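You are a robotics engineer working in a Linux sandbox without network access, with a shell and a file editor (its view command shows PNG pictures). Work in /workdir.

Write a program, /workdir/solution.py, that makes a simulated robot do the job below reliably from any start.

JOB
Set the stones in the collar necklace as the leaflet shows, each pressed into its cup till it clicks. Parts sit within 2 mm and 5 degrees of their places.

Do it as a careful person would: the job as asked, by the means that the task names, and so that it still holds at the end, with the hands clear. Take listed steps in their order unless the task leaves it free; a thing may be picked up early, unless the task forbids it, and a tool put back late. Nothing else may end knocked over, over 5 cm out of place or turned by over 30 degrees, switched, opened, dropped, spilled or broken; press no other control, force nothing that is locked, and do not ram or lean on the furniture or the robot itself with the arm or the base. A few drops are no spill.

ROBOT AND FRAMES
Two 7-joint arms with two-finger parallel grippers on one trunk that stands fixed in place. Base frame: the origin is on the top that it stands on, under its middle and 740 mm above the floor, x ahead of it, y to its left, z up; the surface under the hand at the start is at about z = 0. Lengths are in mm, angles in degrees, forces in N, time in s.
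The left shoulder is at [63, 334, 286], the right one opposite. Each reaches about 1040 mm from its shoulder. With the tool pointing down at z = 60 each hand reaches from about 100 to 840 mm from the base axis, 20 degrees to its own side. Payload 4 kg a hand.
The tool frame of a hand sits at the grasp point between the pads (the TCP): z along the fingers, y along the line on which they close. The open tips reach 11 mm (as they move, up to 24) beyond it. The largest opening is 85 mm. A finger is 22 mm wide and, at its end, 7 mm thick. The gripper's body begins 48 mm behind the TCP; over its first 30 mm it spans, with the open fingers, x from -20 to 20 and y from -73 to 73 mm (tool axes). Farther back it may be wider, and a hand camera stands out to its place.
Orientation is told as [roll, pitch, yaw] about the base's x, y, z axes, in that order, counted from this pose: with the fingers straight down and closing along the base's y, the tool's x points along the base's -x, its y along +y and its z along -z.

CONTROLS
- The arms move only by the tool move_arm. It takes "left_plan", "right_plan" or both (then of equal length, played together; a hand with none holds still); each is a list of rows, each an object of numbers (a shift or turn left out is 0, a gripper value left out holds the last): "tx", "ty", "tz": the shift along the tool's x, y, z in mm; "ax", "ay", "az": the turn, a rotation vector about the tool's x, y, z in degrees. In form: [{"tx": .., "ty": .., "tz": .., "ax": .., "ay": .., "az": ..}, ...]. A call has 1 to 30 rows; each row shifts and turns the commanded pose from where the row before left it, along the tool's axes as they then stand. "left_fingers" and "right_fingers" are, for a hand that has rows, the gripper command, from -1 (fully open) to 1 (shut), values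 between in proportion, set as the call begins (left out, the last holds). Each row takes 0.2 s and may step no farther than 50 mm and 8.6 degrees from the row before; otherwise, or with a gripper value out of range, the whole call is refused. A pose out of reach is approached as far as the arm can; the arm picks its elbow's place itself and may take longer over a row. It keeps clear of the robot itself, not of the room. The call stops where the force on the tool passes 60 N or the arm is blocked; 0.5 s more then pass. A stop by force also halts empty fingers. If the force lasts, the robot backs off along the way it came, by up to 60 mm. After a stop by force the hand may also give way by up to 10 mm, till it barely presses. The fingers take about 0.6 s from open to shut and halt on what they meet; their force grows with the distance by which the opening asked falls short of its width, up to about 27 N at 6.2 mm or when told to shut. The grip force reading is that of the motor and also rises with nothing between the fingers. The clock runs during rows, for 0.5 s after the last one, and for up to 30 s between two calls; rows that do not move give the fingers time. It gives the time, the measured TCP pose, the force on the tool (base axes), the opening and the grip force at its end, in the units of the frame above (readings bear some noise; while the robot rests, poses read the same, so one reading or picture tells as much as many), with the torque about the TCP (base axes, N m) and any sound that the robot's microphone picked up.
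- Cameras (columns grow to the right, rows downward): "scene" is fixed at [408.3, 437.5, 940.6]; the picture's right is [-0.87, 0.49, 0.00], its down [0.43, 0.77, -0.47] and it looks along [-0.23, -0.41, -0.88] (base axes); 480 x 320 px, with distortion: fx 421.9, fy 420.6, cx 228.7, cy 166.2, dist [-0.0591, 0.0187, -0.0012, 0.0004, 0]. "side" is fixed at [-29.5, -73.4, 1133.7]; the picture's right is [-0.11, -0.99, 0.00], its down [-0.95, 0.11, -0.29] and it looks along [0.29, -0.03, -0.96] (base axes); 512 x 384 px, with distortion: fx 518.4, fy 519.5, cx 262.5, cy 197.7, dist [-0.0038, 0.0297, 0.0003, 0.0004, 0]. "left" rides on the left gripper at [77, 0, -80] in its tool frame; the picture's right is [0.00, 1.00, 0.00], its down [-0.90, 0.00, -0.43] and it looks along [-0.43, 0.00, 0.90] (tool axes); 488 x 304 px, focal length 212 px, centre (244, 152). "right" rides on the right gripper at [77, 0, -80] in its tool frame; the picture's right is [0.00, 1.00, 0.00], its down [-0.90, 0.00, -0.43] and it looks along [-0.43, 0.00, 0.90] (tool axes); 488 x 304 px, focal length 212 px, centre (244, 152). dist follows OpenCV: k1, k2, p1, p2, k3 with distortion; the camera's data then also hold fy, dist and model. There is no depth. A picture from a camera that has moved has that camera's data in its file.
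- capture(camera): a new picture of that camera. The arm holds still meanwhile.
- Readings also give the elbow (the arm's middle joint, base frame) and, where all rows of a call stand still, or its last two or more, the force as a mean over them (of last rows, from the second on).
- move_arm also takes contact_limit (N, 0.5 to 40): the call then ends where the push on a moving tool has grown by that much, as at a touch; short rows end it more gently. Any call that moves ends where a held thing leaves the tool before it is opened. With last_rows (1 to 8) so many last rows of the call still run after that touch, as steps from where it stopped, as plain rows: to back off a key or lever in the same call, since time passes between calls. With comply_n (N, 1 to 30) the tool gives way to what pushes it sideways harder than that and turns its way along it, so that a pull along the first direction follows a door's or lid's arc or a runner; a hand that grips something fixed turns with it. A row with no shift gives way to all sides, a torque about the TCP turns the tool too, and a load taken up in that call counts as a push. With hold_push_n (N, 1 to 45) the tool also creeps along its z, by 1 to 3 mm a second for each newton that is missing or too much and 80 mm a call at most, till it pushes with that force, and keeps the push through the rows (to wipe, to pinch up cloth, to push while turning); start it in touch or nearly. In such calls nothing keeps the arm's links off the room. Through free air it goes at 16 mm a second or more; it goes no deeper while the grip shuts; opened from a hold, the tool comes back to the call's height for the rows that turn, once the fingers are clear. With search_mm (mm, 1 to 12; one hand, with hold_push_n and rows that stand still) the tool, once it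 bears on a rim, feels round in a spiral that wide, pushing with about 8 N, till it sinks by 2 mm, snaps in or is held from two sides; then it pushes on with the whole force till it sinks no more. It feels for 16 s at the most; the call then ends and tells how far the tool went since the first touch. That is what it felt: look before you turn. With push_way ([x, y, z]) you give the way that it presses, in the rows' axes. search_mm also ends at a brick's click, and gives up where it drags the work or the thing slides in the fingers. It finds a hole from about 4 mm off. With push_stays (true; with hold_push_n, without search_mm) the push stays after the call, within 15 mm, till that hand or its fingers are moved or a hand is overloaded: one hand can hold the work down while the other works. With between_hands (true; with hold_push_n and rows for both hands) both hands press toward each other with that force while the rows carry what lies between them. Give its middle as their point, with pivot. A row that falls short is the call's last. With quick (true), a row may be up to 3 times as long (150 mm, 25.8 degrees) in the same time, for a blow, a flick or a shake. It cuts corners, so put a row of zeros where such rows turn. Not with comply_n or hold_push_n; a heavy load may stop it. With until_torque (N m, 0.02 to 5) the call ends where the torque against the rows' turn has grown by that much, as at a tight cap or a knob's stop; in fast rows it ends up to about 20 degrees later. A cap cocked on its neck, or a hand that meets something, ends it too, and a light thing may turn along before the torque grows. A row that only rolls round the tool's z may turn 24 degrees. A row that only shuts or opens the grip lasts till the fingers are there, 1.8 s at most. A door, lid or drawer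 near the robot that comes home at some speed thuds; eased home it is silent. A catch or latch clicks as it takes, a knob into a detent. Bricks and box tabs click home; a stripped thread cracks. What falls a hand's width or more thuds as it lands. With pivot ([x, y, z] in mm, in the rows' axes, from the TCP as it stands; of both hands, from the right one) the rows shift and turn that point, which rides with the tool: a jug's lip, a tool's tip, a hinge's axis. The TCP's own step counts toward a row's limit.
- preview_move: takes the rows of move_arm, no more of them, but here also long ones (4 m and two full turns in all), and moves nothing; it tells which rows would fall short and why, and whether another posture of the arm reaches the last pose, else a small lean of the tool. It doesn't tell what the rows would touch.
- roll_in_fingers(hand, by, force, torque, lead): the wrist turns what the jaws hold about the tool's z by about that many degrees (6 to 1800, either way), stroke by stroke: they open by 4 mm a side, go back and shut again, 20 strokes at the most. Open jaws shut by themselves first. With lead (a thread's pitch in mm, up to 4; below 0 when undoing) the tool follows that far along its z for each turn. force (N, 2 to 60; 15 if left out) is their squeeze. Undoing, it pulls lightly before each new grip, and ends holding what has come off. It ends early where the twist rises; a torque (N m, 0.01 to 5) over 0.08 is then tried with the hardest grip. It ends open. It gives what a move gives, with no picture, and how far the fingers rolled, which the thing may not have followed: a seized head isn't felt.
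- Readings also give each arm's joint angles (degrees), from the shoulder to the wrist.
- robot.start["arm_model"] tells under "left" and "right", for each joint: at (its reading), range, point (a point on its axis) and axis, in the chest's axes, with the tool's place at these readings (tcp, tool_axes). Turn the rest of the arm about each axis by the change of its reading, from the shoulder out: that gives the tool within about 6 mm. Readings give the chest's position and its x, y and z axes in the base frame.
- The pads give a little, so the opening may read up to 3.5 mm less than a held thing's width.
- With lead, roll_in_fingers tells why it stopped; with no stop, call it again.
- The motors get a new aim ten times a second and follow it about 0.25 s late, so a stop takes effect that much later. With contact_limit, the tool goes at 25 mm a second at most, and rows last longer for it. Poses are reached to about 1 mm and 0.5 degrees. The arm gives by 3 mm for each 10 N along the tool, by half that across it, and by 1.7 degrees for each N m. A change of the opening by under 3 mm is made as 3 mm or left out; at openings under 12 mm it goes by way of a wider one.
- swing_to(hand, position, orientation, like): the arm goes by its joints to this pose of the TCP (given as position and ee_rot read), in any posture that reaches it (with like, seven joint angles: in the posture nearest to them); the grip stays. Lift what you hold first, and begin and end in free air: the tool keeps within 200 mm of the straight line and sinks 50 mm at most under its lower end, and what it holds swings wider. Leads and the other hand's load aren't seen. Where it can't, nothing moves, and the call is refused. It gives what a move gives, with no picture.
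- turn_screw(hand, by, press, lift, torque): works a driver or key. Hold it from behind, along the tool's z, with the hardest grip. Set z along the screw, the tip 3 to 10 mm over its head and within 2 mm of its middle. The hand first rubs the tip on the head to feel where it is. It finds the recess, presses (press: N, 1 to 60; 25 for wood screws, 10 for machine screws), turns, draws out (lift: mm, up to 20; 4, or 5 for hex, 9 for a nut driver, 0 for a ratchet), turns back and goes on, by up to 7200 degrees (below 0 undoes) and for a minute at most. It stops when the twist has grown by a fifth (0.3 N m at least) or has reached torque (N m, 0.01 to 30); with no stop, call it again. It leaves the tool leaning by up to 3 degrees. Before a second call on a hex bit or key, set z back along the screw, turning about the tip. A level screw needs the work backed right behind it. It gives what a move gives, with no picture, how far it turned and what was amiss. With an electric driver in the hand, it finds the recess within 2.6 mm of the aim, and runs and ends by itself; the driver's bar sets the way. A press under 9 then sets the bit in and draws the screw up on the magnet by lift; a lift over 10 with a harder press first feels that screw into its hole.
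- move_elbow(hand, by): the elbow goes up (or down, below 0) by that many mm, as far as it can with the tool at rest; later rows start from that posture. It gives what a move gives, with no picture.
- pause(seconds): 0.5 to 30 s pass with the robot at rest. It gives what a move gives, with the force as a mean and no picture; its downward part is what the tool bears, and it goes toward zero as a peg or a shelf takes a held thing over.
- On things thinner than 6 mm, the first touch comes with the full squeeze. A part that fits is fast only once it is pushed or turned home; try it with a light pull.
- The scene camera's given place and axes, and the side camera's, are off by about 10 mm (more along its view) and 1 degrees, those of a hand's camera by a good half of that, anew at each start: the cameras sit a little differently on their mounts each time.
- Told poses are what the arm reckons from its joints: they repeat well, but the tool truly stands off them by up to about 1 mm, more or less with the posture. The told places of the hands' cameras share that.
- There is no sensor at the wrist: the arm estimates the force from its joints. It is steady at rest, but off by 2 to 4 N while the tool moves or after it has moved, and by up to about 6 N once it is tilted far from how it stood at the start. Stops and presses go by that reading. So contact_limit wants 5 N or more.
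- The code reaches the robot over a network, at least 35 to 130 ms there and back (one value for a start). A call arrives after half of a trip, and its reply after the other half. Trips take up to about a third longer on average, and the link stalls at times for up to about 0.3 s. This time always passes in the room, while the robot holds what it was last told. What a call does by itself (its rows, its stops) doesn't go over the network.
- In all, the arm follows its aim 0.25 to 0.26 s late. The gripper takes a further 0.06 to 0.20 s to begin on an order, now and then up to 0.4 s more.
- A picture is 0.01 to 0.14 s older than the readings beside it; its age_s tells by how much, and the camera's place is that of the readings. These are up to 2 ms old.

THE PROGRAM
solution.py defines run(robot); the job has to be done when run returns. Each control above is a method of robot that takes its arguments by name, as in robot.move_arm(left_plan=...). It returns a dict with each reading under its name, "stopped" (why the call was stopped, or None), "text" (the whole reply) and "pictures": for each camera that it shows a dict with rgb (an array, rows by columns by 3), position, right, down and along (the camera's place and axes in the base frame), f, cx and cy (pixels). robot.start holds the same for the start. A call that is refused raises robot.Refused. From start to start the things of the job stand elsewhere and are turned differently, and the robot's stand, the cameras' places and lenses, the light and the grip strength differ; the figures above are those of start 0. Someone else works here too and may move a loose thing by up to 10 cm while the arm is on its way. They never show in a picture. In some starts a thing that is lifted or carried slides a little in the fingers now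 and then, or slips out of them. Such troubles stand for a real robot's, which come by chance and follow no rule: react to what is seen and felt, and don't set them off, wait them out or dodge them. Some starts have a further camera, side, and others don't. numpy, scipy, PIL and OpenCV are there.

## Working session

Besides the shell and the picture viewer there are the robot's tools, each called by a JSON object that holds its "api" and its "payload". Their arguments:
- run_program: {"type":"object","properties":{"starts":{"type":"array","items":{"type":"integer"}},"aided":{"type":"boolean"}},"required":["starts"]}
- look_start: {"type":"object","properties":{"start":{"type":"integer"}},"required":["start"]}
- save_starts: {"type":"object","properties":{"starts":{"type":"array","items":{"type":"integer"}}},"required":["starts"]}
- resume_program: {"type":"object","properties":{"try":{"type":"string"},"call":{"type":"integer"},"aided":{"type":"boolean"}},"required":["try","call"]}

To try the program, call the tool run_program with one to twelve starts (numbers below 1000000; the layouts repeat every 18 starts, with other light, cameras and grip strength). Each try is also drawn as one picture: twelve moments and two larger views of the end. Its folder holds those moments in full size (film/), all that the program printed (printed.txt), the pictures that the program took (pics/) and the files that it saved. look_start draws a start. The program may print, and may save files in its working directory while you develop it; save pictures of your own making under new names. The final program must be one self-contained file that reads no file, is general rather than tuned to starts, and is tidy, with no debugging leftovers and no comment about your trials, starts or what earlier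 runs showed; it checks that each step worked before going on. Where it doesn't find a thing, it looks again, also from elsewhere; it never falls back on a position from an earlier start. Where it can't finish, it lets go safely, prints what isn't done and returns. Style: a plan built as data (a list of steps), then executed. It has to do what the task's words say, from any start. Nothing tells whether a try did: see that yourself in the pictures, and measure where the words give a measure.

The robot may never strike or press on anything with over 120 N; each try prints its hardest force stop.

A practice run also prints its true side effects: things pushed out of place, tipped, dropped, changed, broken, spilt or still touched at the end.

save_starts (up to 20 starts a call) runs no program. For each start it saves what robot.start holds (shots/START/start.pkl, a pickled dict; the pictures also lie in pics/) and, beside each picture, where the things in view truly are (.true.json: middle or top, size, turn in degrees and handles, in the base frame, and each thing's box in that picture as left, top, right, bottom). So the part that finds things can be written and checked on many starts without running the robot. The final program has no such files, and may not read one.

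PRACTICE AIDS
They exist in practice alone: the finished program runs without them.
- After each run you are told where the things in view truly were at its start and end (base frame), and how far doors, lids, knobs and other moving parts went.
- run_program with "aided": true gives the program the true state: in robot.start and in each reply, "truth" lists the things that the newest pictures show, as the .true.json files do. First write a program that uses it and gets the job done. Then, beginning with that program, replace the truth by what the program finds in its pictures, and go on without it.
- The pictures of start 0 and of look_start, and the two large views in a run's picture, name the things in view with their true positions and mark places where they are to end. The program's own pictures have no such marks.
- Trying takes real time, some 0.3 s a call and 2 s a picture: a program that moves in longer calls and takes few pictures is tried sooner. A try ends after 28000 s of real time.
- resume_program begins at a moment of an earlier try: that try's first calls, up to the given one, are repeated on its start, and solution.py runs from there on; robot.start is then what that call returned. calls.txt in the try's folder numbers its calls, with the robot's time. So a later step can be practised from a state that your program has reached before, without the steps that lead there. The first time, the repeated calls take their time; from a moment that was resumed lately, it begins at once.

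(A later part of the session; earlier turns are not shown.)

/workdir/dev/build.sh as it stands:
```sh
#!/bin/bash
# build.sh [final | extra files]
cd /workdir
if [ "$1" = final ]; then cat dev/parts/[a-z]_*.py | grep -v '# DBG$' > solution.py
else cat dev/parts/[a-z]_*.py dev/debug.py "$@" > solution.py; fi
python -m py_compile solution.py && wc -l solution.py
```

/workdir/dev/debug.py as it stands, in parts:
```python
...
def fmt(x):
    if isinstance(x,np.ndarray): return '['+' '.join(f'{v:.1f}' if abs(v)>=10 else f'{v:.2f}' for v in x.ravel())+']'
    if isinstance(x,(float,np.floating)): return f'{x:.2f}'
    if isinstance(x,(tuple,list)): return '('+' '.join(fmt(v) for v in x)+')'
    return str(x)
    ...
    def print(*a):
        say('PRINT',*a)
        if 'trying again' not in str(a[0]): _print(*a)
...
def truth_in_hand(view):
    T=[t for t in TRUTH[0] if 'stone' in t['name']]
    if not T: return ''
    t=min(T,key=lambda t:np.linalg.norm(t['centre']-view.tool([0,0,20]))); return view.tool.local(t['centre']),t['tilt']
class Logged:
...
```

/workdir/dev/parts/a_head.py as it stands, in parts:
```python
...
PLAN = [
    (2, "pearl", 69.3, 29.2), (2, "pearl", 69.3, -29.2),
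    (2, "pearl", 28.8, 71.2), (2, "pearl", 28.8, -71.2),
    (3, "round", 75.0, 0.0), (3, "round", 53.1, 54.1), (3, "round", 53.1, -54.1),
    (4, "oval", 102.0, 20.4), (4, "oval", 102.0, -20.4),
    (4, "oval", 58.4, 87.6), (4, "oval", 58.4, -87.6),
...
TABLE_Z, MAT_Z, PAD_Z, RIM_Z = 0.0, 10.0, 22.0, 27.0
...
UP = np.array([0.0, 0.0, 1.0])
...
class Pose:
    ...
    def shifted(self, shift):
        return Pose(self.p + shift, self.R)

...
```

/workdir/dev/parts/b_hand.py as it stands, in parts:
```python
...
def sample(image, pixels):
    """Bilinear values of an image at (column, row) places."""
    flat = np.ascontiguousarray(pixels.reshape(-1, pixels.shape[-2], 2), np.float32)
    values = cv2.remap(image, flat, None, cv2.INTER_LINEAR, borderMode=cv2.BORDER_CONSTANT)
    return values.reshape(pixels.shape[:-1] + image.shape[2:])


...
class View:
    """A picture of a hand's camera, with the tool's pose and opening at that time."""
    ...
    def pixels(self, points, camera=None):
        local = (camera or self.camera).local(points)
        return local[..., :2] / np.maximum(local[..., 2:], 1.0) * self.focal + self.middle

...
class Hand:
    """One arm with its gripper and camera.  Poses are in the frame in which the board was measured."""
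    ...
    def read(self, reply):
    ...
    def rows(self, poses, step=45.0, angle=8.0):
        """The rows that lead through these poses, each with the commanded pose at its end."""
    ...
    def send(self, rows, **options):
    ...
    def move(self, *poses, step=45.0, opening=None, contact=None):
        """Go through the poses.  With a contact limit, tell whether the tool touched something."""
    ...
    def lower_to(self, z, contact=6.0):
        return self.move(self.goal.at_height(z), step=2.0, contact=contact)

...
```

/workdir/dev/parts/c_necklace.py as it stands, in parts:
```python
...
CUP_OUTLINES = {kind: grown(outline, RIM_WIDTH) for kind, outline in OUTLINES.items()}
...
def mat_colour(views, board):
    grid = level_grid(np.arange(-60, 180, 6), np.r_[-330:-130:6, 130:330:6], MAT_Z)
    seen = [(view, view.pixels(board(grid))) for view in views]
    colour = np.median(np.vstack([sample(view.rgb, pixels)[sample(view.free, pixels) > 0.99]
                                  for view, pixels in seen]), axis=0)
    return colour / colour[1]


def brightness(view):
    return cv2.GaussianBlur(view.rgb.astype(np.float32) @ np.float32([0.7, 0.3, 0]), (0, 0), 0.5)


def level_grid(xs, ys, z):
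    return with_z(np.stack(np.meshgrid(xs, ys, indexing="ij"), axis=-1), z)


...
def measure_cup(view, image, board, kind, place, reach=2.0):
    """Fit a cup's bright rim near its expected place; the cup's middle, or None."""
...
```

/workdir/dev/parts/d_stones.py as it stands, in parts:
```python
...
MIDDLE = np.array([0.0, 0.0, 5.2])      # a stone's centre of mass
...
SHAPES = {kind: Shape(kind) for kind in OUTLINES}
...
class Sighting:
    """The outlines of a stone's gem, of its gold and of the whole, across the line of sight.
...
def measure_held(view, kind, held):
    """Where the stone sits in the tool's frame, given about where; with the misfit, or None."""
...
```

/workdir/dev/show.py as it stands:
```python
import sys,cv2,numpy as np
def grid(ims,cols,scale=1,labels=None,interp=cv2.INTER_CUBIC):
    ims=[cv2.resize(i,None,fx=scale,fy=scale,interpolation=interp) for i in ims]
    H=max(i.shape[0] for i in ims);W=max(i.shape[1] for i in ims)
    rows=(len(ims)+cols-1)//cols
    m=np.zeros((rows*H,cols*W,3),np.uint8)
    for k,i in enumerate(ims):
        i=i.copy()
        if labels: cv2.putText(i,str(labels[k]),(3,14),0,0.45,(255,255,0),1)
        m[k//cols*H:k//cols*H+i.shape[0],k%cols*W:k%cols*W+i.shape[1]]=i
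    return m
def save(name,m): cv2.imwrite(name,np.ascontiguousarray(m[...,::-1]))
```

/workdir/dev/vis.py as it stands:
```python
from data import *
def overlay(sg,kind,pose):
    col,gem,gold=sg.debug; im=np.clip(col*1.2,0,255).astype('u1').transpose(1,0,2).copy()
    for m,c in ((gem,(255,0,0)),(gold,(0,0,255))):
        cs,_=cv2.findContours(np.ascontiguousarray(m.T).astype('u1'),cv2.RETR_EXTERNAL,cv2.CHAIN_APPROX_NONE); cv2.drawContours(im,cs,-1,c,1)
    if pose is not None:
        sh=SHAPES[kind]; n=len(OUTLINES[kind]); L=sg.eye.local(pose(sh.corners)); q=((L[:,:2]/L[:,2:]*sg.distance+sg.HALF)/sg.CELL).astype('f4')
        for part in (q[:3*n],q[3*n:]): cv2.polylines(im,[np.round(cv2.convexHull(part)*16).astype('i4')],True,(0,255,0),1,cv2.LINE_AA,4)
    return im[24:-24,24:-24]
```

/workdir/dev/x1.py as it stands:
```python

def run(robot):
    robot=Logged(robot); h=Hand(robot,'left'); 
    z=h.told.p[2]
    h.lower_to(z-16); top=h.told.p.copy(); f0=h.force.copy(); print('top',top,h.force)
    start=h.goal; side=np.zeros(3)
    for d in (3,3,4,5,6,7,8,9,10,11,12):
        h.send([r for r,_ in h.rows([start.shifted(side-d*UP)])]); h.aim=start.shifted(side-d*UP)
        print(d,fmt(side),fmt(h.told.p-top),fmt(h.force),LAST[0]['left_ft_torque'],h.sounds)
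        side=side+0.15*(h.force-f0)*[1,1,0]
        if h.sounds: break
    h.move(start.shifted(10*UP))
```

{"api": "resume_program", "payload": {"try": "013_start0", "call": 59}}

```text
start 0: the program ran to its end; ended at 102 s after 13 calls; force stops 0; side effects: none; picture: runs/016_start0/film.png
truly, at the start (base frame, mm): pearl stone middle [94.0, 49.0, 6.0], turned -49.0 degrees; round stone middle [107.0, -223.0, 6.0], turned 11.0 degrees; pearl stone middle [262.0, 86.0, 16.0], turned 54.0 degrees; round stone middle [218.0, -336.0, 16.0], turned 81.0 degrees; pearl stone middle [259.0, 272.0, 6.0], turned 171.0 degrees; round stone middle [183.0, -429.0, 16.0], turned -31.0 degrees; pearl stone middle [114.0, 2.0, 6.0], turned 76.0 degrees; oval stone middle [199.0, 210.0, 16.0], turned 41.0 degrees; square stone middle [244.0, 162.0, 16.0], turned -60.0 degrees; oval stone middle [237.0, -377.0, 16.0], turned -124.0 degrees; oval stone middle [237.0, -429.0, 16.0], turned -131.0 degrees; square stone middle [255.0, 34.0, 16.0], turned -123.0 degrees; oval stone middle [183.0, -377.0, 16.0], turned -145.0 degrees; hexagon stone middle [284.0, 145.0, 16.0], turned -83.0 degrees; teardrop stone middle [238.0, -273.0, 16.0], turned -88.0 degrees; necklace leaflet middle [575.0, -53.0, 133.0], turned -93.0 degrees
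truly, at the end (base frame, mm): pearl stone middle [94.0, 49.0, 6.0], turned -49.0 degrees; round stone middle [107.0, -223.0, 6.0], turned 11.0 degrees; pearl stone middle [262.0, 86.0, 16.0], turned 54.0 degrees; round stone middle [218.0, -336.0, 16.0], turned 81.0 degrees; pearl stone middle [259.0, 272.0, 6.0], turned 171.0 degrees; round stone middle [183.0, -429.0, 16.0], turned -31.0 degrees; pearl stone middle [282.0, -147.0, 31.0], turned 78.0 degrees; oval stone middle [199.0, 210.0, 16.0], turned 41.0 degrees; square stone middle [244.0, 162.0, 16.0], turned -60.0 degrees; oval stone middle [237.0, -377.0, 16.0], turned -124.0 degrees; oval stone middle [237.0, -429.0, 16.0], turned -131.0 degrees; square stone middle [255.0, 34.0, 16.0], turned -123.0 degrees; oval stone middle [183.0, -377.0, 16.0], turned -145.0 degrees; hexagon stone middle [284.0, 145.0, 16.0], turned -83.0 degrees; teardrop stone middle [238.0, -273.0, 16.0], turned -88.0 degrees; collar necklace middle [294.0, -118.0, 25.0], turned -90.0 degrees
top [ 281.4 -147.1   61.7] [-0.9  0.2  0.6]
3 [0.00 0.00 0.00] [0.00 0.00 -0.20] [-1.70 1.60 5.60] [0.02, -0.13, 0.0] []
3 [-0.12 0.21 0.00] [0.00 0.00 -0.20] [-1.60 1.60 5.60] [0.02, -0.11, 0.03] []
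4 [-0.22 0.42 0.00] [-0.10 0.10 -0.30] [-1.30 1.20 7.30] [0.09, -0.24, -0.09] []
5 [-0.28 0.57 0.00] [-0.10 0.10 -0.30] [-1.30 1.70 9.30] [0.09, -0.19, -0.09] []
6 [-0.34 0.80 0.00] [-0.10 0.10 -0.40] [-1.80 2.10 11.4] [0.12, -0.22, -0.08] []
7 [-0.48 1.08 0.00] [-0.10 0.00 -0.40] [-2.00 2.60 13.1] [0.15, -0.18, -0.09] []
8 [-0.65 1.44 0.00] [0.00 0.20 -0.50] [-2.40 1.80 14.6] [0.18, -0.16, -0.05] []
9 [-0.87 1.68 0.00] [-0.10 0.20 -0.50] [-1.30 0.90 13.7] [0.15, -0.19, -0.05] []
10 [-0.93 1.78 0.00] [-0.10 0.20 -0.50] [-1.40 1.30 15.7] [0.18, -0.18, -0.06] []
11 [-1.00 1.95 0.00] [-0.10 0.20 -0.50] [-1.80 2.10 17.5] [0.17, -0.21, -0.06] []
12 [-1.14 2.23 0.00] [-0.10 0.20 -0.60] [-2.00 2.70 19.4] [0.17, -0.18, -0.06] []
```

```bash
cd /workdir; sed -i 's/for d in (3,3,4,5,6,7,8,9,10,11,12)/for d in (4,8,11,13,14,15,16,17,18,19,20,21,22,23,24,25)/' dev/x1.py; dev/build.sh dev/x1.py; grep -i -n "snap\|press\|push" runs/008_start1/printed.txt runs/00[4-7]*/printed.txt | cut -c1-220 | head -20
```

```text
1588 solution.py
runs/007_start0/printed.txt:111:go [ 220.6 -118.1   43.3] | t 119.0 [220.6, -118.3, 51.3] [0.1, 0.0, 60.1] F [-1.9, 4.5, 16.4] gap 17.9 26.8 J [76, 41, 10, 100, -10, 40, 58] None {'heard': 'snap'}
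runs/007_start0/printed.txt:112:z 43.3 | t 119.0 [220.6, -118.3, 51.3] [0.1, 0.0, 60.1] F [-1.9, 4.5, 16.4] gap 17.9 26.8 J [76, 41, 10, 100, -10, 40, 58] None {'heard': 'snap'}
```

{"api": "resume_program", "payload": {"try": "013_start0", "call": 59}}

```text
start 0: the program ran to its end; ended at 99 s after 9 calls; force stops 0; side effects: none; picture: runs/017_start0/film.png
truly, at the start (base frame, mm): pearl stone middle [94.0, 49.0, 6.0], turned -49.0 degrees; round stone middle [107.0, -223.0, 6.0], turned 11.0 degrees; pearl stone middle [262.0, 86.0, 16.0], turned 54.0 degrees; round stone middle [218.0, -336.0, 16.0], turned 81.0 degrees; pearl stone middle [259.0, 272.0, 6.0], turned 171.0 degrees; round stone middle [183.0, -429.0, 16.0], turned -31.0 degrees; pearl stone middle [114.0, 2.0, 6.0], turned 76.0 degrees; oval stone middle [199.0, 210.0, 16.0], turned 41.0 degrees; square stone middle [244.0, 162.0, 16.0], turned -60.0 degrees; oval stone middle [237.0, -377.0, 16.0], turned -124.0 degrees; oval stone middle [237.0, -429.0, 16.0], turned -131.0 degrees; square stone middle [255.0, 34.0, 16.0], turned -123.0 degrees; oval stone middle [183.0, -377.0, 16.0], turned -145.0 degrees; hexagon stone middle [284.0, 145.0, 16.0], turned -83.0 degrees; teardrop stone middle [238.0, -273.0, 16.0], turned -88.0 degrees; necklace leaflet middle [575.0, -53.0, 133.0], turned -93.0 degrees
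truly, at the end (base frame, mm): pearl stone middle [94.0, 49.0, 6.0], turned -49.0 degrees; round stone middle [107.0, -223.0, 6.0], turned 11.0 degrees; pearl stone middle [262.0, 86.0, 16.0], turned 54.0 degrees; round stone middle [218.0, -336.0, 16.0], turned 81.0 degrees; pearl stone middle [259.0, 272.0, 6.0], turned 171.0 degrees; round stone middle [183.0, -429.0, 16.0], turned -31.0 degrees; pearl stone middle [283.0, -147.0, 30.0], turned 78.0 degrees; oval stone middle [199.0, 210.0, 16.0], turned 41.0 degrees; square stone middle [244.0, 162.0, 16.0], turned -60.0 degrees; oval stone middle [237.0, -377.0, 16.0], turned -124.0 degrees; oval stone middle [237.0, -429.0, 16.0], turned -131.0 degrees; square stone middle [255.0, 34.0, 16.0], turned -123.0 degrees; oval stone middle [183.0, -377.0, 16.0], turned -145.0 degrees; hexagon stone middle [284.0, 145.0, 16.0], turned -83.0 degrees; teardrop stone middle [238.0, -273.0, 16.0], turned -88.0 degrees; collar necklace middle [294.0, -118.0, 25.0], turned -90.0 degrees
top [ 281.4 -147.1   61.7] [-0.9  0.2  0.6]
4 [0.00 0.00 0.00] [0.00 0.00 -0.20] [-2.00 2.10 7.50] [0.06, -0.14, 0.03] []
8 [-0.17 0.29 0.00] [0.00 0.10 -0.40] [-3.50 4.60 15.4] [0.09, -0.12, 0.01] []
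11 [-0.56 0.94 0.00] [0.00 0.10 -0.50] [-2.70 5.30 20.3] [0.09, -0.05, 0.07] []
13 [-0.83 1.71 0.00] [0.00 0.00 -0.80] [-1.60 2.80 21.3] [0.4, 0.02, 0.06] []
14 [-0.93 2.10 0.00] [0.00 0.10 -0.90] [-1.90 3.30 23.3] [0.42, 0.03, 0.08] []
15 [-1.08 2.56 0.00] [0.00 0.10 -1.00] [-2.20 3.90 25.5] [0.44, 0.06, 0.08] []
16 [-1.28 3.12 0.00] [-0.20 0.30 -1.80] [-1.00 2.00 23.6] [0.31, 0.14, 0.05] ['snap']
```

```bash
cd /workdir; cat > dev/x1.py <<'E'

def run(robot):
    robot=Logged(robot); h=Hand(robot,'right' if robot.start['right_position'][2]<150 else 'left'); s=h.side
    z=h.told.p[2]; print(h.joints)
    h.lower_to(z-16); top=h.told.p.copy(); f0=h.force.copy(); print('top',top,h.force)
    start=h.goal
    def show(tag): print(tag,fmt(h.told.p-top),fmt(h.force),LAST[0][s+'_ft_torque'],h.sounds,h.opening,LAST[0]['stopped'])
    for opts in (dict(hold_push_n=42),dict(hold_push_n=34,comply_n=2)):
        try:
            h.read(robot.move_arm(**{s+'_plan':[{"tz": 0}] * 6},**opts)); show(opts)
        except robot.Refused as e: print('refused',e); continue
        h.read(robot.move_arm(**{s+'_plan':[{"tz": -12}] * 2})); h.aim=h.told; h.readings=1; show('up')
        if h.sounds: return
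        h.move(start.shifted(5*UP)); h.lower_to(z-16); show('top')
    start=h.goal; side=np.zeros(3)
    for d in (4,8,11,13,15,17,19,21,23,25):
        h.send([r for r,_ in h.rows([start.shifted(side-d*UP)])]); h.aim=start.shifted(side-d*UP)
        show((d,fmt(side)))
        side=side+0.25*(h.force-f0)*[1,1,0]
        if h.sounds or h.force[2]>48: break
    h.move(start.shifted(10*UP))
E
dev/build.sh dev/x1.py
```

```text
1597 solution.py
```

{"api": "resume_program", "payload": {"try": "013_start0", "call": 194}}

```text
start 0: the program ran to its end; ended at 286 s after 3 calls; force stops 0; side effects: none; picture: runs/018_start0/film.png
truly, at the start (base frame, mm): pearl stone middle [94.0, 49.0, 6.0], turned -49.0 degrees; round stone middle [107.0, -223.0, 6.0], turned 11.0 degrees; pearl stone middle [262.0, 86.0, 16.0], turned 54.0 degrees; round stone middle [218.0, -336.0, 16.0], turned 81.0 degrees; pearl stone middle [259.0, 272.0, 6.0], turned 171.0 degrees; round stone middle [183.0, -429.0, 16.0], turned -31.0 degrees; pearl stone middle [114.0, 2.0, 6.0], turned 76.0 degrees; oval stone middle [199.0, 210.0, 16.0], turned 41.0 degrees; square stone middle [244.0, 162.0, 16.0], turned -60.0 degrees; oval stone middle [237.0, -377.0, 16.0], turned -124.0 degrees; oval stone middle [237.0, -429.0, 16.0], turned -131.0 degrees; square stone middle [255.0, 34.0, 16.0], turned -123.0 degrees; oval stone middle [183.0, -377.0, 16.0], turned -145.0 degrees; hexagon stone middle [284.0, 145.0, 16.0], turned -83.0 degrees; teardrop stone middle [238.0, -273.0, 16.0], turned -88.0 degrees; necklace leaflet middle [575.0, -53.0, 133.0], turned -93.0 degrees
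truly, at the end (base frame, mm): pearl stone middle [324.0, -190.0, 30.0], turned -95.0 degrees; round stone middle [278.0, -119.0, 30.0], turned 88.0 degrees; pearl stone middle [283.0, -89.0, 30.0], turned 35.0 degrees; round stone middle [299.0, -173.0, 30.0], turned 124.0 degrees; pearl stone middle [324.0, -47.0, 30.0], turned 147.0 degrees; round stone middle [183.0, -429.0, 16.0], turned -31.0 degrees; pearl stone middle [283.0, -148.0, 30.0], turned 78.0 degrees; oval stone middle [199.0, 210.0, 16.0], turned 41.0 degrees; square stone middle [244.0, 162.0, 16.0], turned -60.0 degrees; oval stone middle [237.0, -377.0, 16.0], turned -124.0 degrees; oval stone middle [237.0, -429.0, 16.0], turned -131.0 degrees; square stone middle [255.0, 34.0, 16.0], turned -123.0 degrees; oval stone middle [183.0, -377.0, 16.0], turned -145.0 degrees; hexagon stone middle [284.0, 145.0, 16.0], turned -83.0 degrees; teardrop stone middle [238.0, -273.0, 16.0], turned -88.0 degrees; collar necklace middle [294.0, -119.0, 25.0], turned -90.0 degrees
[83.3, 49.8, 34.6, 82.1, -30.8, 57.4, 3.5]
top [ 298.9 -173.    61.8] [-0.8  0.   1.1]
{'hold_push_n': 42} [0.10 -0.20 -1.60] [-8.10 13.1 39.7] [0.33, 0.02, -0.01] ['snap'] 0.0 None
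up [0.10 0.80 -1.00] [-0.30 -1.40 0.50] [0.23, -0.03, -0.13] ['snap'] 0.0 None
```

```bash
cd /workdir/dev; cat > data.py <<'E'
import pickle,glob,sys,numpy as np,cv2,re
sys.path.insert(0,'/workdir/dev')
from show import *
np.set_printoptions(suppress=True,linewidth=200,precision=2)
for f in sorted(glob.glob('/workdir/dev/parts/[a-z]_*.py')): exec(compile(open(f).read(),f,'exec'))
exec(open('/workdir/dev/debug.py').read())
class FakeHand:
    def __init__(s,mount,bias): s.mount,s.bias=mount,bias
def load(run,keep=None):
    d=pickle.load(open(f'/workdir/runs/{run}/log.pkl','rb')); out=[]
    for e in d['log']:
        if e['side'] not in d['hands'] or (keep and not keep(e)): continue
        m,b,bp,bR,*w=d['hands'][e['side']]
        if e['pic']['rgb'].ndim<3: e['pic']['rgb']=cv2.imdecode(e['pic']['rgb'],1)
        h=FakeHand(m,b); h.white=w[0] if w else None; h.told=Pose(*e['told']); h.opening=e['opening']
        v=View(h,e['pic']); v.tag=e['tag']; v.truth=e['truth']; v.board=Pose(bp,bR); v.run=run; v.side=e['side']; v.e=e; out.append(v)
    for side in ([] if w else d['hands']):
        vs=[v for v in out if v.side==side]; w=mat_colour([v for v in vs if v.tag=='cal'],vs[0].board)
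        for v in vs: v.hand.white=w
    return out
def cups_at(run):
    L=[(int(l.split()[0][1:])) for l in open(f'/workdir/runs/{run}/dbg.txt') if ' CUP ' in l]
    return lambda tag:sum(t<tag for t in L)-1
RUNS=['009_start1','010_start20','010_start22','010_start6','010_start31','010_start15']
E
cat > w5.py <<'E'
from data import *
ims=[];lab=[]
for s in (3,7,0,1,4,6,9,13):
    r=f'013_start{s}'; which=cups_at(r); done=set()
    for v in load(r,lambda e:'held' in e):
        i=which(v.tag); _,k,u,w=PLAN[i]; place=np.array([u,w,RIM_Z])
        m=measure_cup(v,brightness(v),v.board,k,place,2.5)
        key=(i,round(v.tool.p[0]/8),round(v.tool.p[1]/8))
        if m is None and key not in done and sum(x[0]==i for x in done)<2:
            done.add(key)
            g=level_grid(np.arange(-24,24,0.3)+u,np.arange(-24,24,0.3)+w,RIM_Z); im=sample(v.rgb,v.pixels(v.board(g))).copy()
            cv2.polylines(im,[np.round((CUP_OUTLINES[k][:,::-1]+24)/0.3*16).astype('i4')],True,(0,255,0),1,cv2.LINE_AA,4)
            ims.append(im); lab.append(f'{s} #{v.tag} {v.side[0]}')
print(len(ims)); save('a.png',grid(ims[:48],8,1.1,lab))
E
python w5.py
```

```text
37
```

View /workdir/dev/a.png

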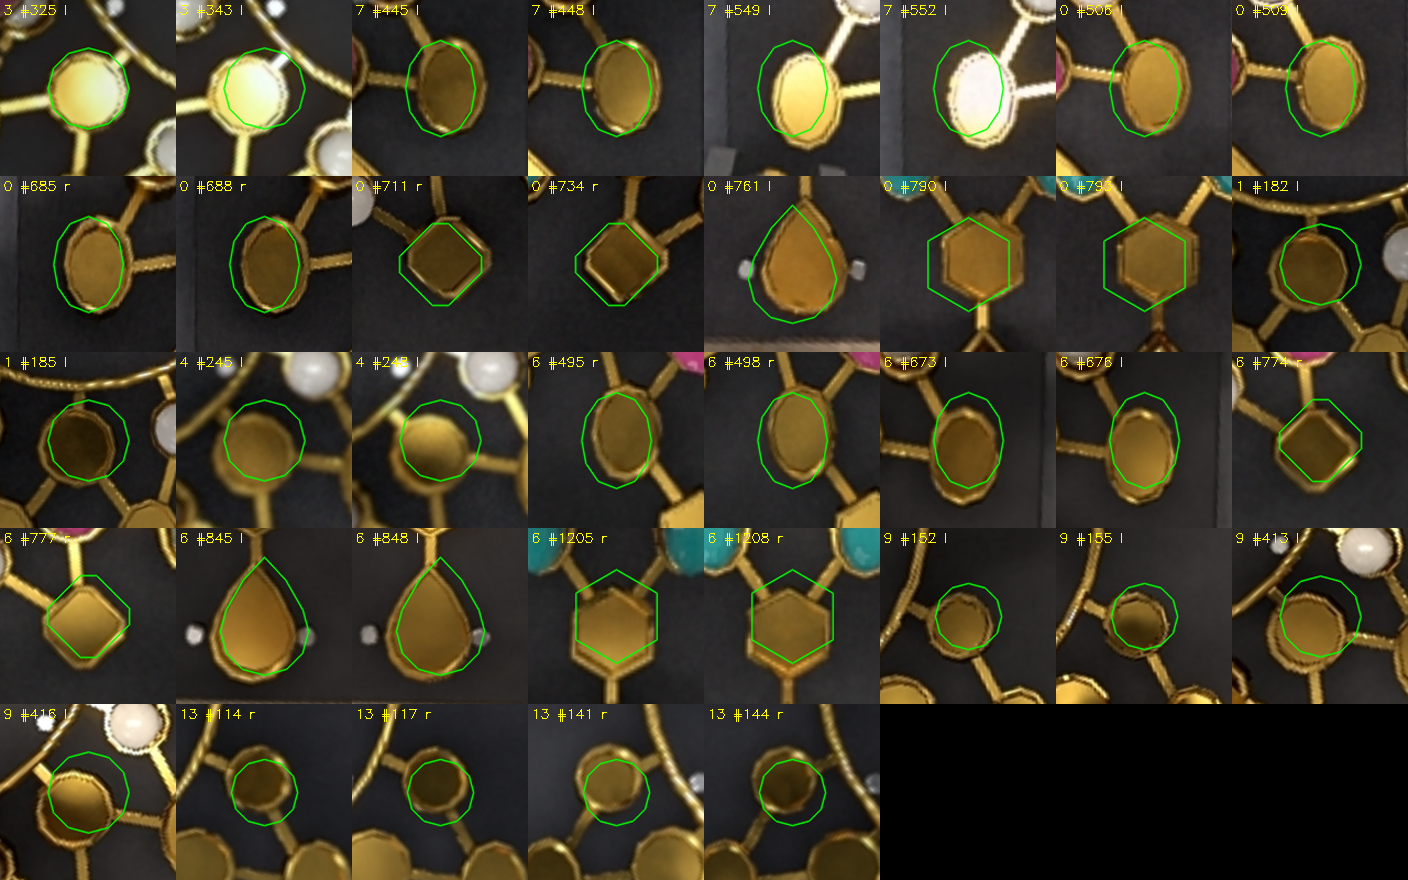

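```bash
cd /workdir/dev; grep -h ' seat \| search ' ../runs/013_*/dbg.txt | awk '{print $2}' | sort | uniq -c; for s in 3 7 0 1 4 6 9 13; do grep -B3 ' search ' ../runs/013_start$s/dbg.txt | cut -c1-150 | sed "s/^/$s /"; done | grep -v '^[0-9]* --' | head -70
cat > w6.py <<'E'
from vis import *
ims=[];lab=[]
for s in (3,7,0,1,4,6,9,13):
    r=f'013_start{s}'; which=cups_at(r); done=set()
    for v in load(r,lambda e:'held' in e):
        i=which(v.tag); k=v.e['kind']; held=Pose(*v.e['held'])
        if i in done or k=='pearl' and s>3: continue
        done.add(i)
        sg=Sighting(v,v.tool(held(MIDDLE)),k,False,SHAPES[k].radius+4); m=measure_held(v,k,held)
        im=overlay(sg,k,v.tool@held); ims.append(np.clip(im*1.3,0,255).astype('u1')); lab.append(f'{s} #{v.tag} '+(f'{(m[0].p-held.p)[0]:.1f} c{m[1]:.2f}' if m else ''))
print(len(ims)); save('a.png',grid(ims[:63],9,1.15,lab))
E
python w6.py
```

```text
     22 search
    110 seat
3 #247   took [-0.42 0.73 -0.15] gap 14.10 13.52 held [-0.00 -0.00 26.6] pitch 0.00 0.00 (60.00 62.00 -30.60 64.70 30.90 60.90 56.50)
3 #250   hover cup [1.37 0.69 0.00] held ([1.80 0.00 -0.01] 0.00 0.22) true ([-1.39 2.41 20.1] 0) [-0.74 -0.00 20.4]
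3 #252   seat True [0.28 -0.23 -1.50] [-0.10 -1.00 0.60] ()
3 #253   search [1.51 -2.07 0.40] [-0.80 -0.80 0.30] stopped in row 3 (right hand): it sank and bears again, or is held from two sides; the commanded po
3 #325   hover cup None held ([0.53 0.00 0.19] -0.00 0.55) true ([-6.99 -0.20 22.9] 0) [-6.14 -0.00 21.7]
3 #328   hover cup [0.18 1.05 0.07] held ([-0.01 -0.00 -0.00] 0.00 0.32) true ([-7.66 0.01 22.4] 0) [-6.14 -0.00 21.7]
3 #330   seat True [0.43 -0.52 -1.44] [1.30 -1.00 -0.90] ()
3 #331   search [0.02 1.60 -1.59] [2.30 -1.70 -1.70] stopped in row 3 (left hand): it sank and bears again, or is held from two sides; the commanded pos
3 #334   hover cup [-0.35 2.66 -0.13] held ([0.33 0.00 0.12] -0.00 0.53) true ([-6.93 -0.19 23.5] 1) [-6.14 -0.00 21.7]
3 #336   seat True [0.38 -0.58 -1.35] [2.20 -1.10 1.30] ()
3 #337   search [-0.93 2.52 -1.93] [1.70 -1.40 -0.70] stopped in row 3 (left hand): it sank and bears again, or is held from two sides; the commanded po
7 #60   took [0.33 -0.19 -0.55] gap 14.00 13.52 held [0.00 -0.00 26.6] pitch 0.00 0.00 (54.40 44.80 -30.70 109.40 37.70 36.20 11.50)
7 #63   hover cup [0.39 -0.19 0.00] held None true ([0.76 0.74 19.8] 2) [0.34 -0.00 20.0]
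7 #65   seat True [0.93 0.83 -1.60] [0.00 -0.70 0.30] ()
7 #66   search [-0.69 -1.74 -0.40] [-0.20 -0.40 0.80] stopped in row 3 (right hand): it sank and bears again, or is held from two sides; the commanded p
7 #154   took [0.69 -0.43 3.92] gap 17.20 17.39 held [0.00 0.00 26.5] pitch 0.00 0.00 (87.40 69.70 46.40 46.80 -44.30 76.30 48.40)
7 #157   hover cup [-0.95 0.38 0.00] held ([1.81 0.00 0.00] -0.00 0.39) true ([0.73 0.29 24.4] 1) [-0.28 0.00 24.4]
7 #159   seat True [0.97 -0.93 -2.00] [0.40 -0.30 -0.70] ()
7 #160   search [0.07 0.90 -0.60] [0.00 -0.20 -1.20] stopped in row 3 (left hand): it sank and bears again, or is held from two sides; the commanded pos
7 #540   took [-0.19 -0.15 0.07] gap 14.80 14.76 held [-8.75 0.00 27.5] pitch 20.00 20.00 (83.70 70.80 25.30 39.40 -18.40 54.00 -19.20)
7 #543   hover cup [1.25 2.48 0.45] held ([0.41 -0.00 0.15] -0.16 0.19) true ([-6.98 0.45 22.8] 0) [-6.72 0.00 22.0]
7 #545   seat True [0.42 0.44 -0.70] [0.60 0.20 -1.20] ()
7 #546   search [-3.21 2.27 -1.91] [-2.40 2.10 -0.90] stopped in row 3 (left hand): it sank and bears again, or is held from two sides; the commanded po
0 #387   took [-1.66 0.39 -1.24] gap 14.80 14.76 held [-0.00 -0.00 26.6] pitch 0.00 0.00 (71.70 50.70 -7.50 81.50 8.00 48.40 -120.40)
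0 #390   hover cup [0.85 2.23 0.00] held ([0.99 0.00 -0.00] -5.87 0.34) true ([2.16 -0.27 19.6] 0) [1.55 -0.00 19.3]
0 #392   seat True [-0.57 -0.08 -1.19] [0.30 0.70 0.40] ()
0 #393   search [-2.22 -1.60 -1.39] [0.20 1.00 1.00] stopped in row 3 (right hand): it sank and bears again, or is held from two sides; the commanded po
0 #396   hover cup [-1.51 0.13 0.00] held ([2.65 -0.00 0.00] -5.83 0.21) true ([2.35 0.05 21.2] 1) [1.55 -0.00 19.3]
0 #398   seat True [0.05 0.52 -2.19] [0.40 1.00 0.50] ()
0 #399   search [0.18 0.13 -0.89] [-0.10 -1.80 1.00] stopped in row 3 (right hand): it sank and bears again, or is held from two sides; the commanded po
0 #402   hover cup [-3.12 0.57 0.00] held ([2.88 0.00 0.00] -8.04 0.35) true ([2.63 -0.22 19.8] 6) [1.55 -0.00 19.3]
0 #404   seat True [-0.46 0.47 -1.19] [-2.10 -0.20 2.00] ()
0 #405   search [2.05 1.74 -1.19] [3.20 -2.70 -0.20] stopped in row 3 (right hand): it sank and bears again, or is held from two sides; the commanded po
1 #167   took [1.87 1.11 -0.78] gap 17.30 17.39 held [0.00 0.00 26.5] pitch 0.00 0.00 (69.60 58.30 -13.20 64.70 13.30 58.40 19.50)
1 #170   hover cup [0.67 -0.63 0.00] held ([1.13 -0.00 -0.00] 0.00 0.49) true ([1.59 -0.41 19.4] 0) [1.51 0.00 19.7]
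1 #172   seat True [-0.83 -0.54 -0.60] [-1.00 -0.10 1.20] ()
1 #173   search [-3.37 -0.70 -0.60] [-0.30 -1.00 0.50] stopped in row 3 (left hand): it sank and bears again, or is held from two sides; the commanded p
1 #176   hover cup [-0.94 -1.08 0.00] held ([1.54 -0.00 0.01] 0.00 0.26) true ([2.53 -0.48 20.0] 0) [1.51 0.00 19.7]
1 #178   seat True [-0.73 0.13 -0.70] [-1.30 1.20 0.10] ()
1 #179   search [-3.55 2.17 -0.70] [-1.50 2.60 0.50] stopped in row 3 (left hand): it sank and bears again, or is held from two sides; the commanded pos
4 #208   took [0.47 0.26 0.08] gap 17.30 17.39 held [5.63 -0.00 27.5] pitch -10.00 -10.00 (79.00 49.90 -4.10 85.90 -9.60 40.90 -102.20)
4 #211   hover cup [0.63 -1.40 -0.11] held ([0.71 0.00 -0.12] -0.00 0.17) true ([5.06 -0.21 21.8] 0) [4.08 -0.00 21.8]
4 #213   seat True [-1.31 -1.22 -1.49] [-0.20 0.20 2.70] ()
4 #214   search [-3.24 1.62 0.57] [-2.60 3.20 3.70] stopped in row 3 (left hand): it sank and bears again, or is held from two sides; the commanded pose
4 #236   took [0.02 -0.24 -0.18] gap 17.30 17.39 held [-0.00 0.00 26.5] pitch 0.00 0.00 (52.20 51.70 -15.30 76.60 15.30 53.20 -25.60)
4 #239   hover cup [-2.87 0.15 0.00] held ([1.93 0.00 0.02] 0.00 0.19) true ([1.01 0.11 21.5] 0) [-0.19 0.00 20.3]
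4 #241   seat False [0.87 0.48 -1.58] [1.80 0.80 7.30] ()
4 #242   search [0.87 0.62 -1.68] [-0.10 1.20 2.30] stopped in row 3 (left hand): it sank and bears again, or is held from two sides; the commanded pose
6 #522   took [-1.70 -0.83 1.93] gap 14.90 14.76 held [-8.13 0.00 27.1] pitch 10.00 10.00 (76.70 67.40 -4.90 41.80 10.40 62.50 -37.40)
6 #525   hover cup [-1.04 -2.77 -0.18] held ([0.65 -0.00 0.12] -6.01 0.20) true ([-6.58 0.67 22.9] 2) [-6.81 0.00 23.2]
6 #527   seat True [0.62 -0.49 -0.93] [0.00 3.30 -0.30] ()
6 #528   search [3.23 2.53 0.25] [-2.30 2.90 0.40] stopped in row 3 (left hand): it sank and bears again, or is held from two sides; the commanded pose 
6 #658   took [-0.03 0.01 -0.04] gap 14.90 14.76 held [-7.50 -0.00 26.6] pitch 0.00 0.00 (48.40 58.70 -32.10 67.40 30.80 62.10 88.10)
6 #661   hover cup [1.38 -2.31 0.00] held ([0.67 -0.00 -0.00] -7.84 0.21) true ([-8.86 0.39 21.9] 0) [-7.53 -0.00 20.5]
6 #663   seat True [0.57 0.16 -1.80] [-1.00 1.10 -0.80] ()
6 #664   search [3.76 2.41 -1.60] [-3.50 4.00 2.60] stopped in row 3 (left hand): it sank and bears again, or is held from two sides; the commanded pose
6 #667   hover cup [3.13 0.32 0.00] held ([0.13 -0.00 -0.00] -7.56 0.23) true ([-8.60 0.82 21.9] 0) [-7.53 -0.00 20.5]
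6 #669   seat True [-0.24 -0.29 -2.10] [0.40 1.80 -0.30] ()
6 #670   search [1.86 1.62 -1.60] [-4.40 4.20 2.80] stopped in row 3 (left hand): it sank and bears again, or is held from two sides; the commanded pose
6 #1160   hover cup None held ([1.85 -0.00 0.01] -1.60 0.43) true ([4.94 -1.09 20.3] 0) [3.97 -1.04 20.2]
6 #1163   hover cup [-2.38 -2.60 0.00] held ([1.56 -0.00 0.01] -2.83 0.48) true ([3.92 -0.94 19.8] 0) [3.97 -1.04 20.2]
6 #1165   seat True [0.25 -0.19 -1.00] [-2.30 2.80 -3.00] ()
6 #1166   search [-3.58 1.35 0.30] [-0.80 1.90 8.80] None
9 #137   took [0.05 -0.07 0.15] gap 13.70 13.52 held [0.00 0.00 26.6] pitch 0.00 0.00 (32.00 40.00 -14.50 109.10 17.30 32.90 89.20)
9 #140   hover cup [0.02 -0.62 0.00] held ([1.04 0.00 0.00] -0.00 0.05) true ([0.76 -0.59 21.9] 0) [0.00 0.00 20.7]
9 #142   seat True [-0.50 0.22 -1.00] [-0.90 1.30 3.00] ()
9 #143   search [1.14 2.63 -1.00] [-1.20 2.00 2.30] stopped in row 3 (left hand): it sank and bears again, or is held from two sides; the commanded pose
9 #146   hover cup [1.78 1.80 0.00] held None true ([-0.41 -0.81 22.0] 0) [0.00 0.00 20.7]
9 #148   seat True [-0.32 -0.13 -0.90] [0.40 2.10 2.90] ()
9 #149   search [0.27 1.89 -0.80] [0.40 1.20 0.50] stopped in row 3 (left hand): it sank and bears again, or is held from two sides; the commanded pose 
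49
```

View /workdir/dev/a.png

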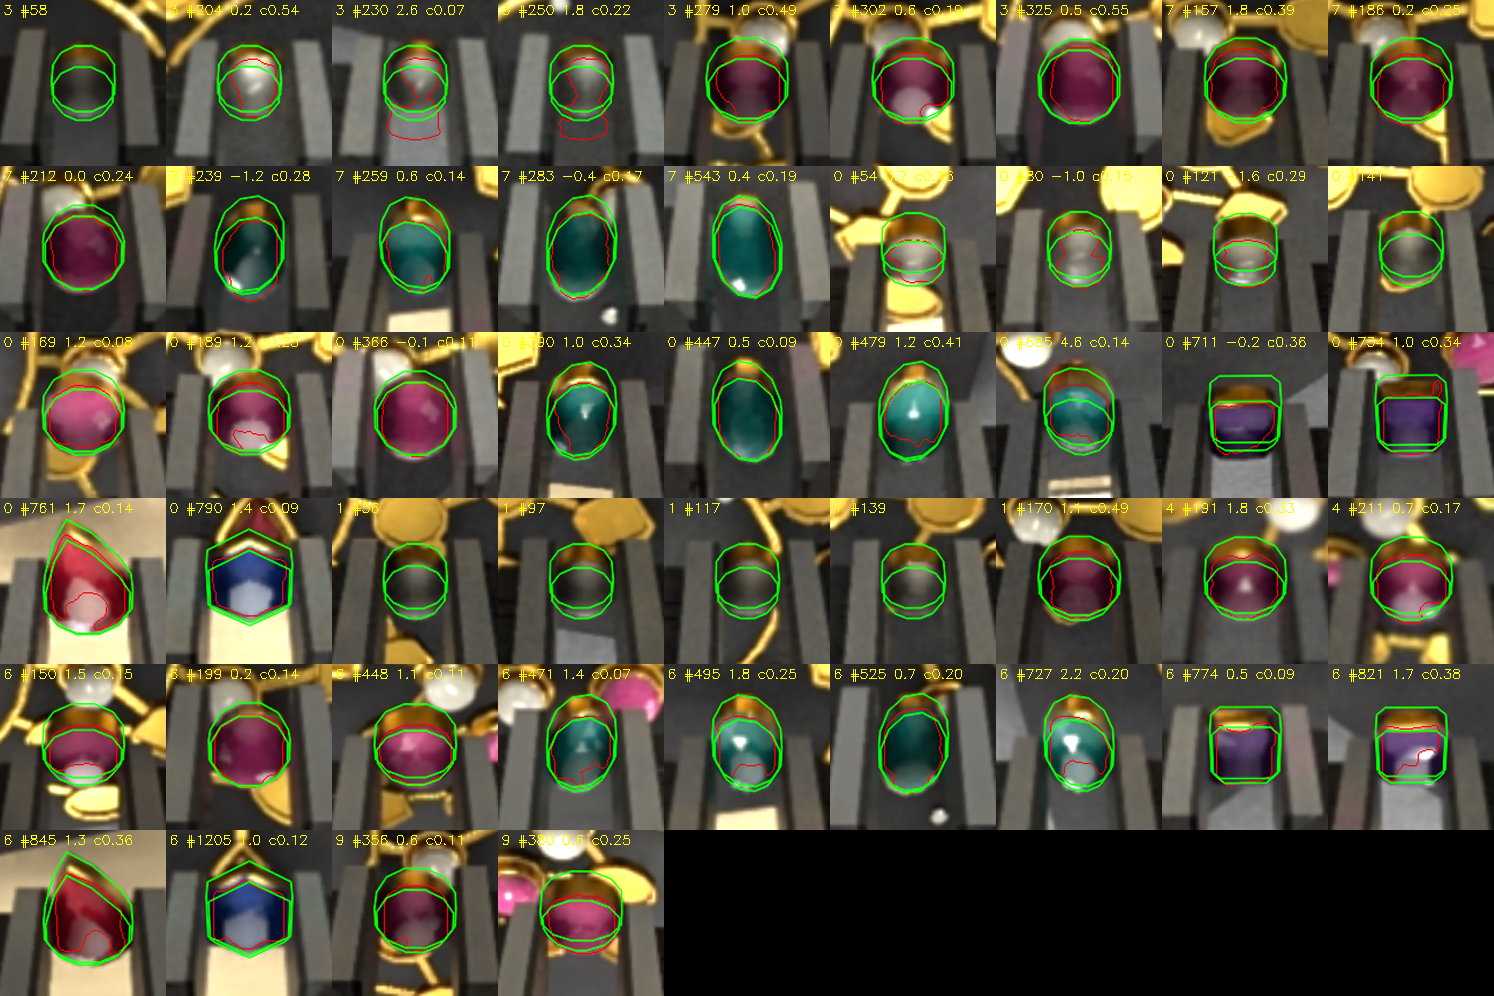

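```bash
cd /workdir/dev; cat > w7.py <<'E'
from data import *
D=[]
for s in (3,7,0,1,4,6,9,13):
    r=f'013_start{s}'; last=None
    for v in load(r,lambda e:'held' in e):
        held=Pose(*v.e['held']); t=truth_in_hand(v); d=t[0]-held([0,0,6])
        if last is None or not np.allclose(last,held.p): 
            D.append(d)
            if abs(d).max()>2 or t[1]>3: print(s,v.tag,v.e['kind'],d,t[1],held.p)
        last=held.p
D=np.array(D); print(len(D),np.median(D,axis=0),np.percentile(abs(D),[50,90],axis=0))
E
python w7.py; for s in 3 6 9 13; do grep -B4 -A3 'held thing left' ../runs/013_start$s/dbg.txt | cut -c1-170 | grep -v plan; echo; done | head -70
```

```text
#574   fit round 2 (round [419.2 59.4 15.2] 0.00 -76.45 0.04) T:roun [420.0, 59.0, 16.0] y-73.0 t0
#577   took [-0.42 0.41 0.02] gap 17.10 17.39 held [0.00 0.00 26.5] pitch 0.00 0.00 (21.60 43.30 -23.00 104.80 26.40 37.20 60.90)
#579 PRINT step 3, round: stopped in row 5 (left hand): the held thing left the tool; the commanded pose is now the measured one; trying again
#586   fit round 1 (round [408.7 36.7 15.2] 0.00 -121.20 0.07) T:roun [409.0, 36.0, 16.0] y-79.0 t0
#589   fit round 2 (round [408.3 37.3 15.2] 0.00 -31.06 0.06) T:roun [409.0, 36.0, 16.0] y-79.0 t0

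#167   fit round 2 (round [152.7 -303.0 5.20] 0.00 -2.47 0.08) T:roun [153.0, -303.0, 6.0] y-63.0 t0
#170   took [0.77 -0.80 9.58] gap 0.00 17.39 held [8.13 -0.00 27.0] pitch -10.00 -10.00 (86.40 61.30 24.10 60.10 -35.80 66.20 -70.60)
#170 PRINT step 3, round: the fingers didn't close on the stone's band; trying again
#171 PRINT step 3, round: stopped in row 3 (left hand): the held thing left the tool; the commanded pose is now the measured one; trying again
#176    preview (row 4 (row 4: the arm would meet the other arm; short by 20.0 mm and 5.0 degrees; no clear posture reaches the last pose from here; it does with the tool
#179   fit round 1 (round [152.6 -302.5 5.20] 0.00 -2.98 0.01) T:roun [153.0, -302.0, 6.0] y-62.0 t0
--
#406   fit round 2 (round [151.9 -302.7 5.20] 0.00 -93.00 0.07) T:roun [153.0, -302.0, 6.0] y-62.0 t0
#409   took [0.85 -0.78 8.88] gap 0.00 17.39 held [5.63 0.00 27.5] pitch -10.00 -10.00 (78.00 59.80 3.20 60.10 -15.20 60.80 -80.60)
#409 PRINT step 3, round: the fingers didn't close on the stone's band; trying again
#410 PRINT step 3, round: stopped in row 3 (left hand): the held thing left the tool; the commanded pose is now the measured one; trying again
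#415    preview (row 4 (row 4: the arm would meet the other arm; short by 19.0 mm and 5.0 degrees; no clear posture reaches the last pose from here; it does with the tool
#418   fit round 1 (round [152.2 -303.0 5.20] 0.00 -3.31 0.03) T:roun [152.0, -302.0, 6.0] y-62.0 t0
--
#424   fit round 2 (round [151.7 -302.6 5.20] 0.00 -1.96 0.06) T:roun [152.0, -302.0, 6.0] y-62.0 t0
#427   took [0.77 -0.60 8.78] gap 0.00 17.39 held [5.63 0.00 27.5] pitch -10.00 -10.00 (76.30 59.90 -0.40 59.80 -11.80 60.80 -83.50)
#427 PRINT step 3, round: the fingers didn't close on the stone's band; trying again
#428 PRINT step 3, round: stopped in row 3 (left hand): the held thing left the tool; the commanded pose is now the measured one; trying again
#433    preview (row 4, 5 (row 4: the arm would meet the other arm; short by 19.0 mm and 5.0 degrees; no clear posture reaches the last pose from here; it does with the t
#436   fit round 1 (round [151.4 -302.7 5.20] 0.00 -92.47 0.02) T:roun [152.0, -302.0, 6.0] y-62.0 t0

#119   fit pearl 2 (pearl [302.7 197.8 15.2] 0.00 -119.16 0.03) T:pear [303.0, 198.0, 16.0] y-83.0 t0
#122   took [-0.31 -0.54 0.25] gap 13.70 13.52 held [0.00 0.00 26.6] pitch 0.00 0.00 (21.90 29.80 -8.60 137.50 18.90 13.70 86.30)
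#124 PRINT step 2, pearl: stopped in row 9 (left hand): the held thing left the tool; the commanded pose is now the measured one; trying again
#131   fit pearl 1 (pearl [378.7 42.2 15.2] 0.00 -12.43 0.04) T:pear [379.0, 42.0, 16.0] y-101.0 t0
#134   fit pearl 2 (pearl [378.7 42.2 15.2] 0.00 -12.00 0.04) T:pear [379.0, 42.0, 16.0] y-101.0 t0
--
#200   hover cup None held ([-0.16 -0.00 0.00] 0.00 0.12) true ([0.50 -0.34 20.4] 0) [0.38 0.00 21.0]
#203   hover cup None held None true ([0.23 -0.65 20.7] 0) [0.38 0.00 21.0]
#206   hover cup None held ([-1.05 -0.00 0.00] -0.00 0.37) true ([-0.05 -0.38 20.4] 0) [0.38 0.00 21.0]
#206 PRINT step 2, pearl: the cup can't be made out; trying again
#209 PRINT step 2, pearl: stopped in row 10 (left hand): the held thing left the tool; the commanded pose is now the measured one; trying again
#213 switch to right
#230 calibrated right [3.96 -1.63 13.1 0.32 -0.11 0.40] [0.00 0.00 -0.03] [399.8 -115.3 0.00] 179.62 0.47
#233   fit pearl 1 (pearl [143.2 248.5 5.20] 0.00 3.09 0.05) T:pear [141.0, 251.0, 6.0] y53.0 t0
--
#503   fit round 2 (round [322.6 55.9 15.2] 0.00 13.67 0.02) T:roun [323.0, 56.0, 16.0] y-105.0 t0
#506   took [0.28 -0.34 -0.18] gap 17.20 17.39 held [0.00 0.00 26.5] pitch 0.00 0.00 (41.60 35.50 -6.30 119.10 8.60 25.50 -23.00)
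#508 PRINT step 3, round: stopped in row 7 (left hand): the held thing left the tool; the commanded pose is now the measured one; trying again
#515   fit round 1 (round [337.3 -44.4 32.2] 0.00 -63.31 0.24) T:roun [337.0, -44.0, 31.0] y-117.0 t26
#518   fit round 2 (round [337.7 -44.9 32.2] 0.00 147.26 0.27) T:roun [337.0, -44.0, 31.0] y-117.0 t26

#210   took [-0.75 -0.31 0.45] gap 13.70 13.52 held [0.00 0.00 26.6] pitch 0.00 0.00 (19.10 60.50 -53.10 86.80 52.90 60.40 77.60)
#213   hover cup None held ([-0.31 -0.00 -0.00] -0.00 0.10) true ([-1.11 -0.12 20.2] 0) [-0.63 0.00 21.0]
#216   hover cup None held ([-0.49 -0.00 -0.00] -0.00 0.05) true ([-0.95 -0.13 20.6] 0) [-0.63 0.00 21.0]
#218 PRINT step 2, pearl: stopped in row 1 (right hand): the held thing left the tool; the commanded pose is now the measured one; trying again
#222 switch to left
#229   fit None 1 (round [180.8 -323.0 6.80] 180.00 91.31 0.08) T:roun [179.0, -322.0, 6.0] y-140.0 t180
#230    preview (row 12 (row 12: the arm would meet the robot's body; short by 5.0 mm and 7.0 degrees; no clear posture reaches the last pose from here; it does with the 
Traceback (most recent call last):
  File "/workdir/dev/w7.py", line 6, in <module>
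    held=Pose(*v.e['held']); t=truth_in_hand(v); d=t[0]-held([0,0,6])
                                                   ~^^^
IndexError: string index out of range
```

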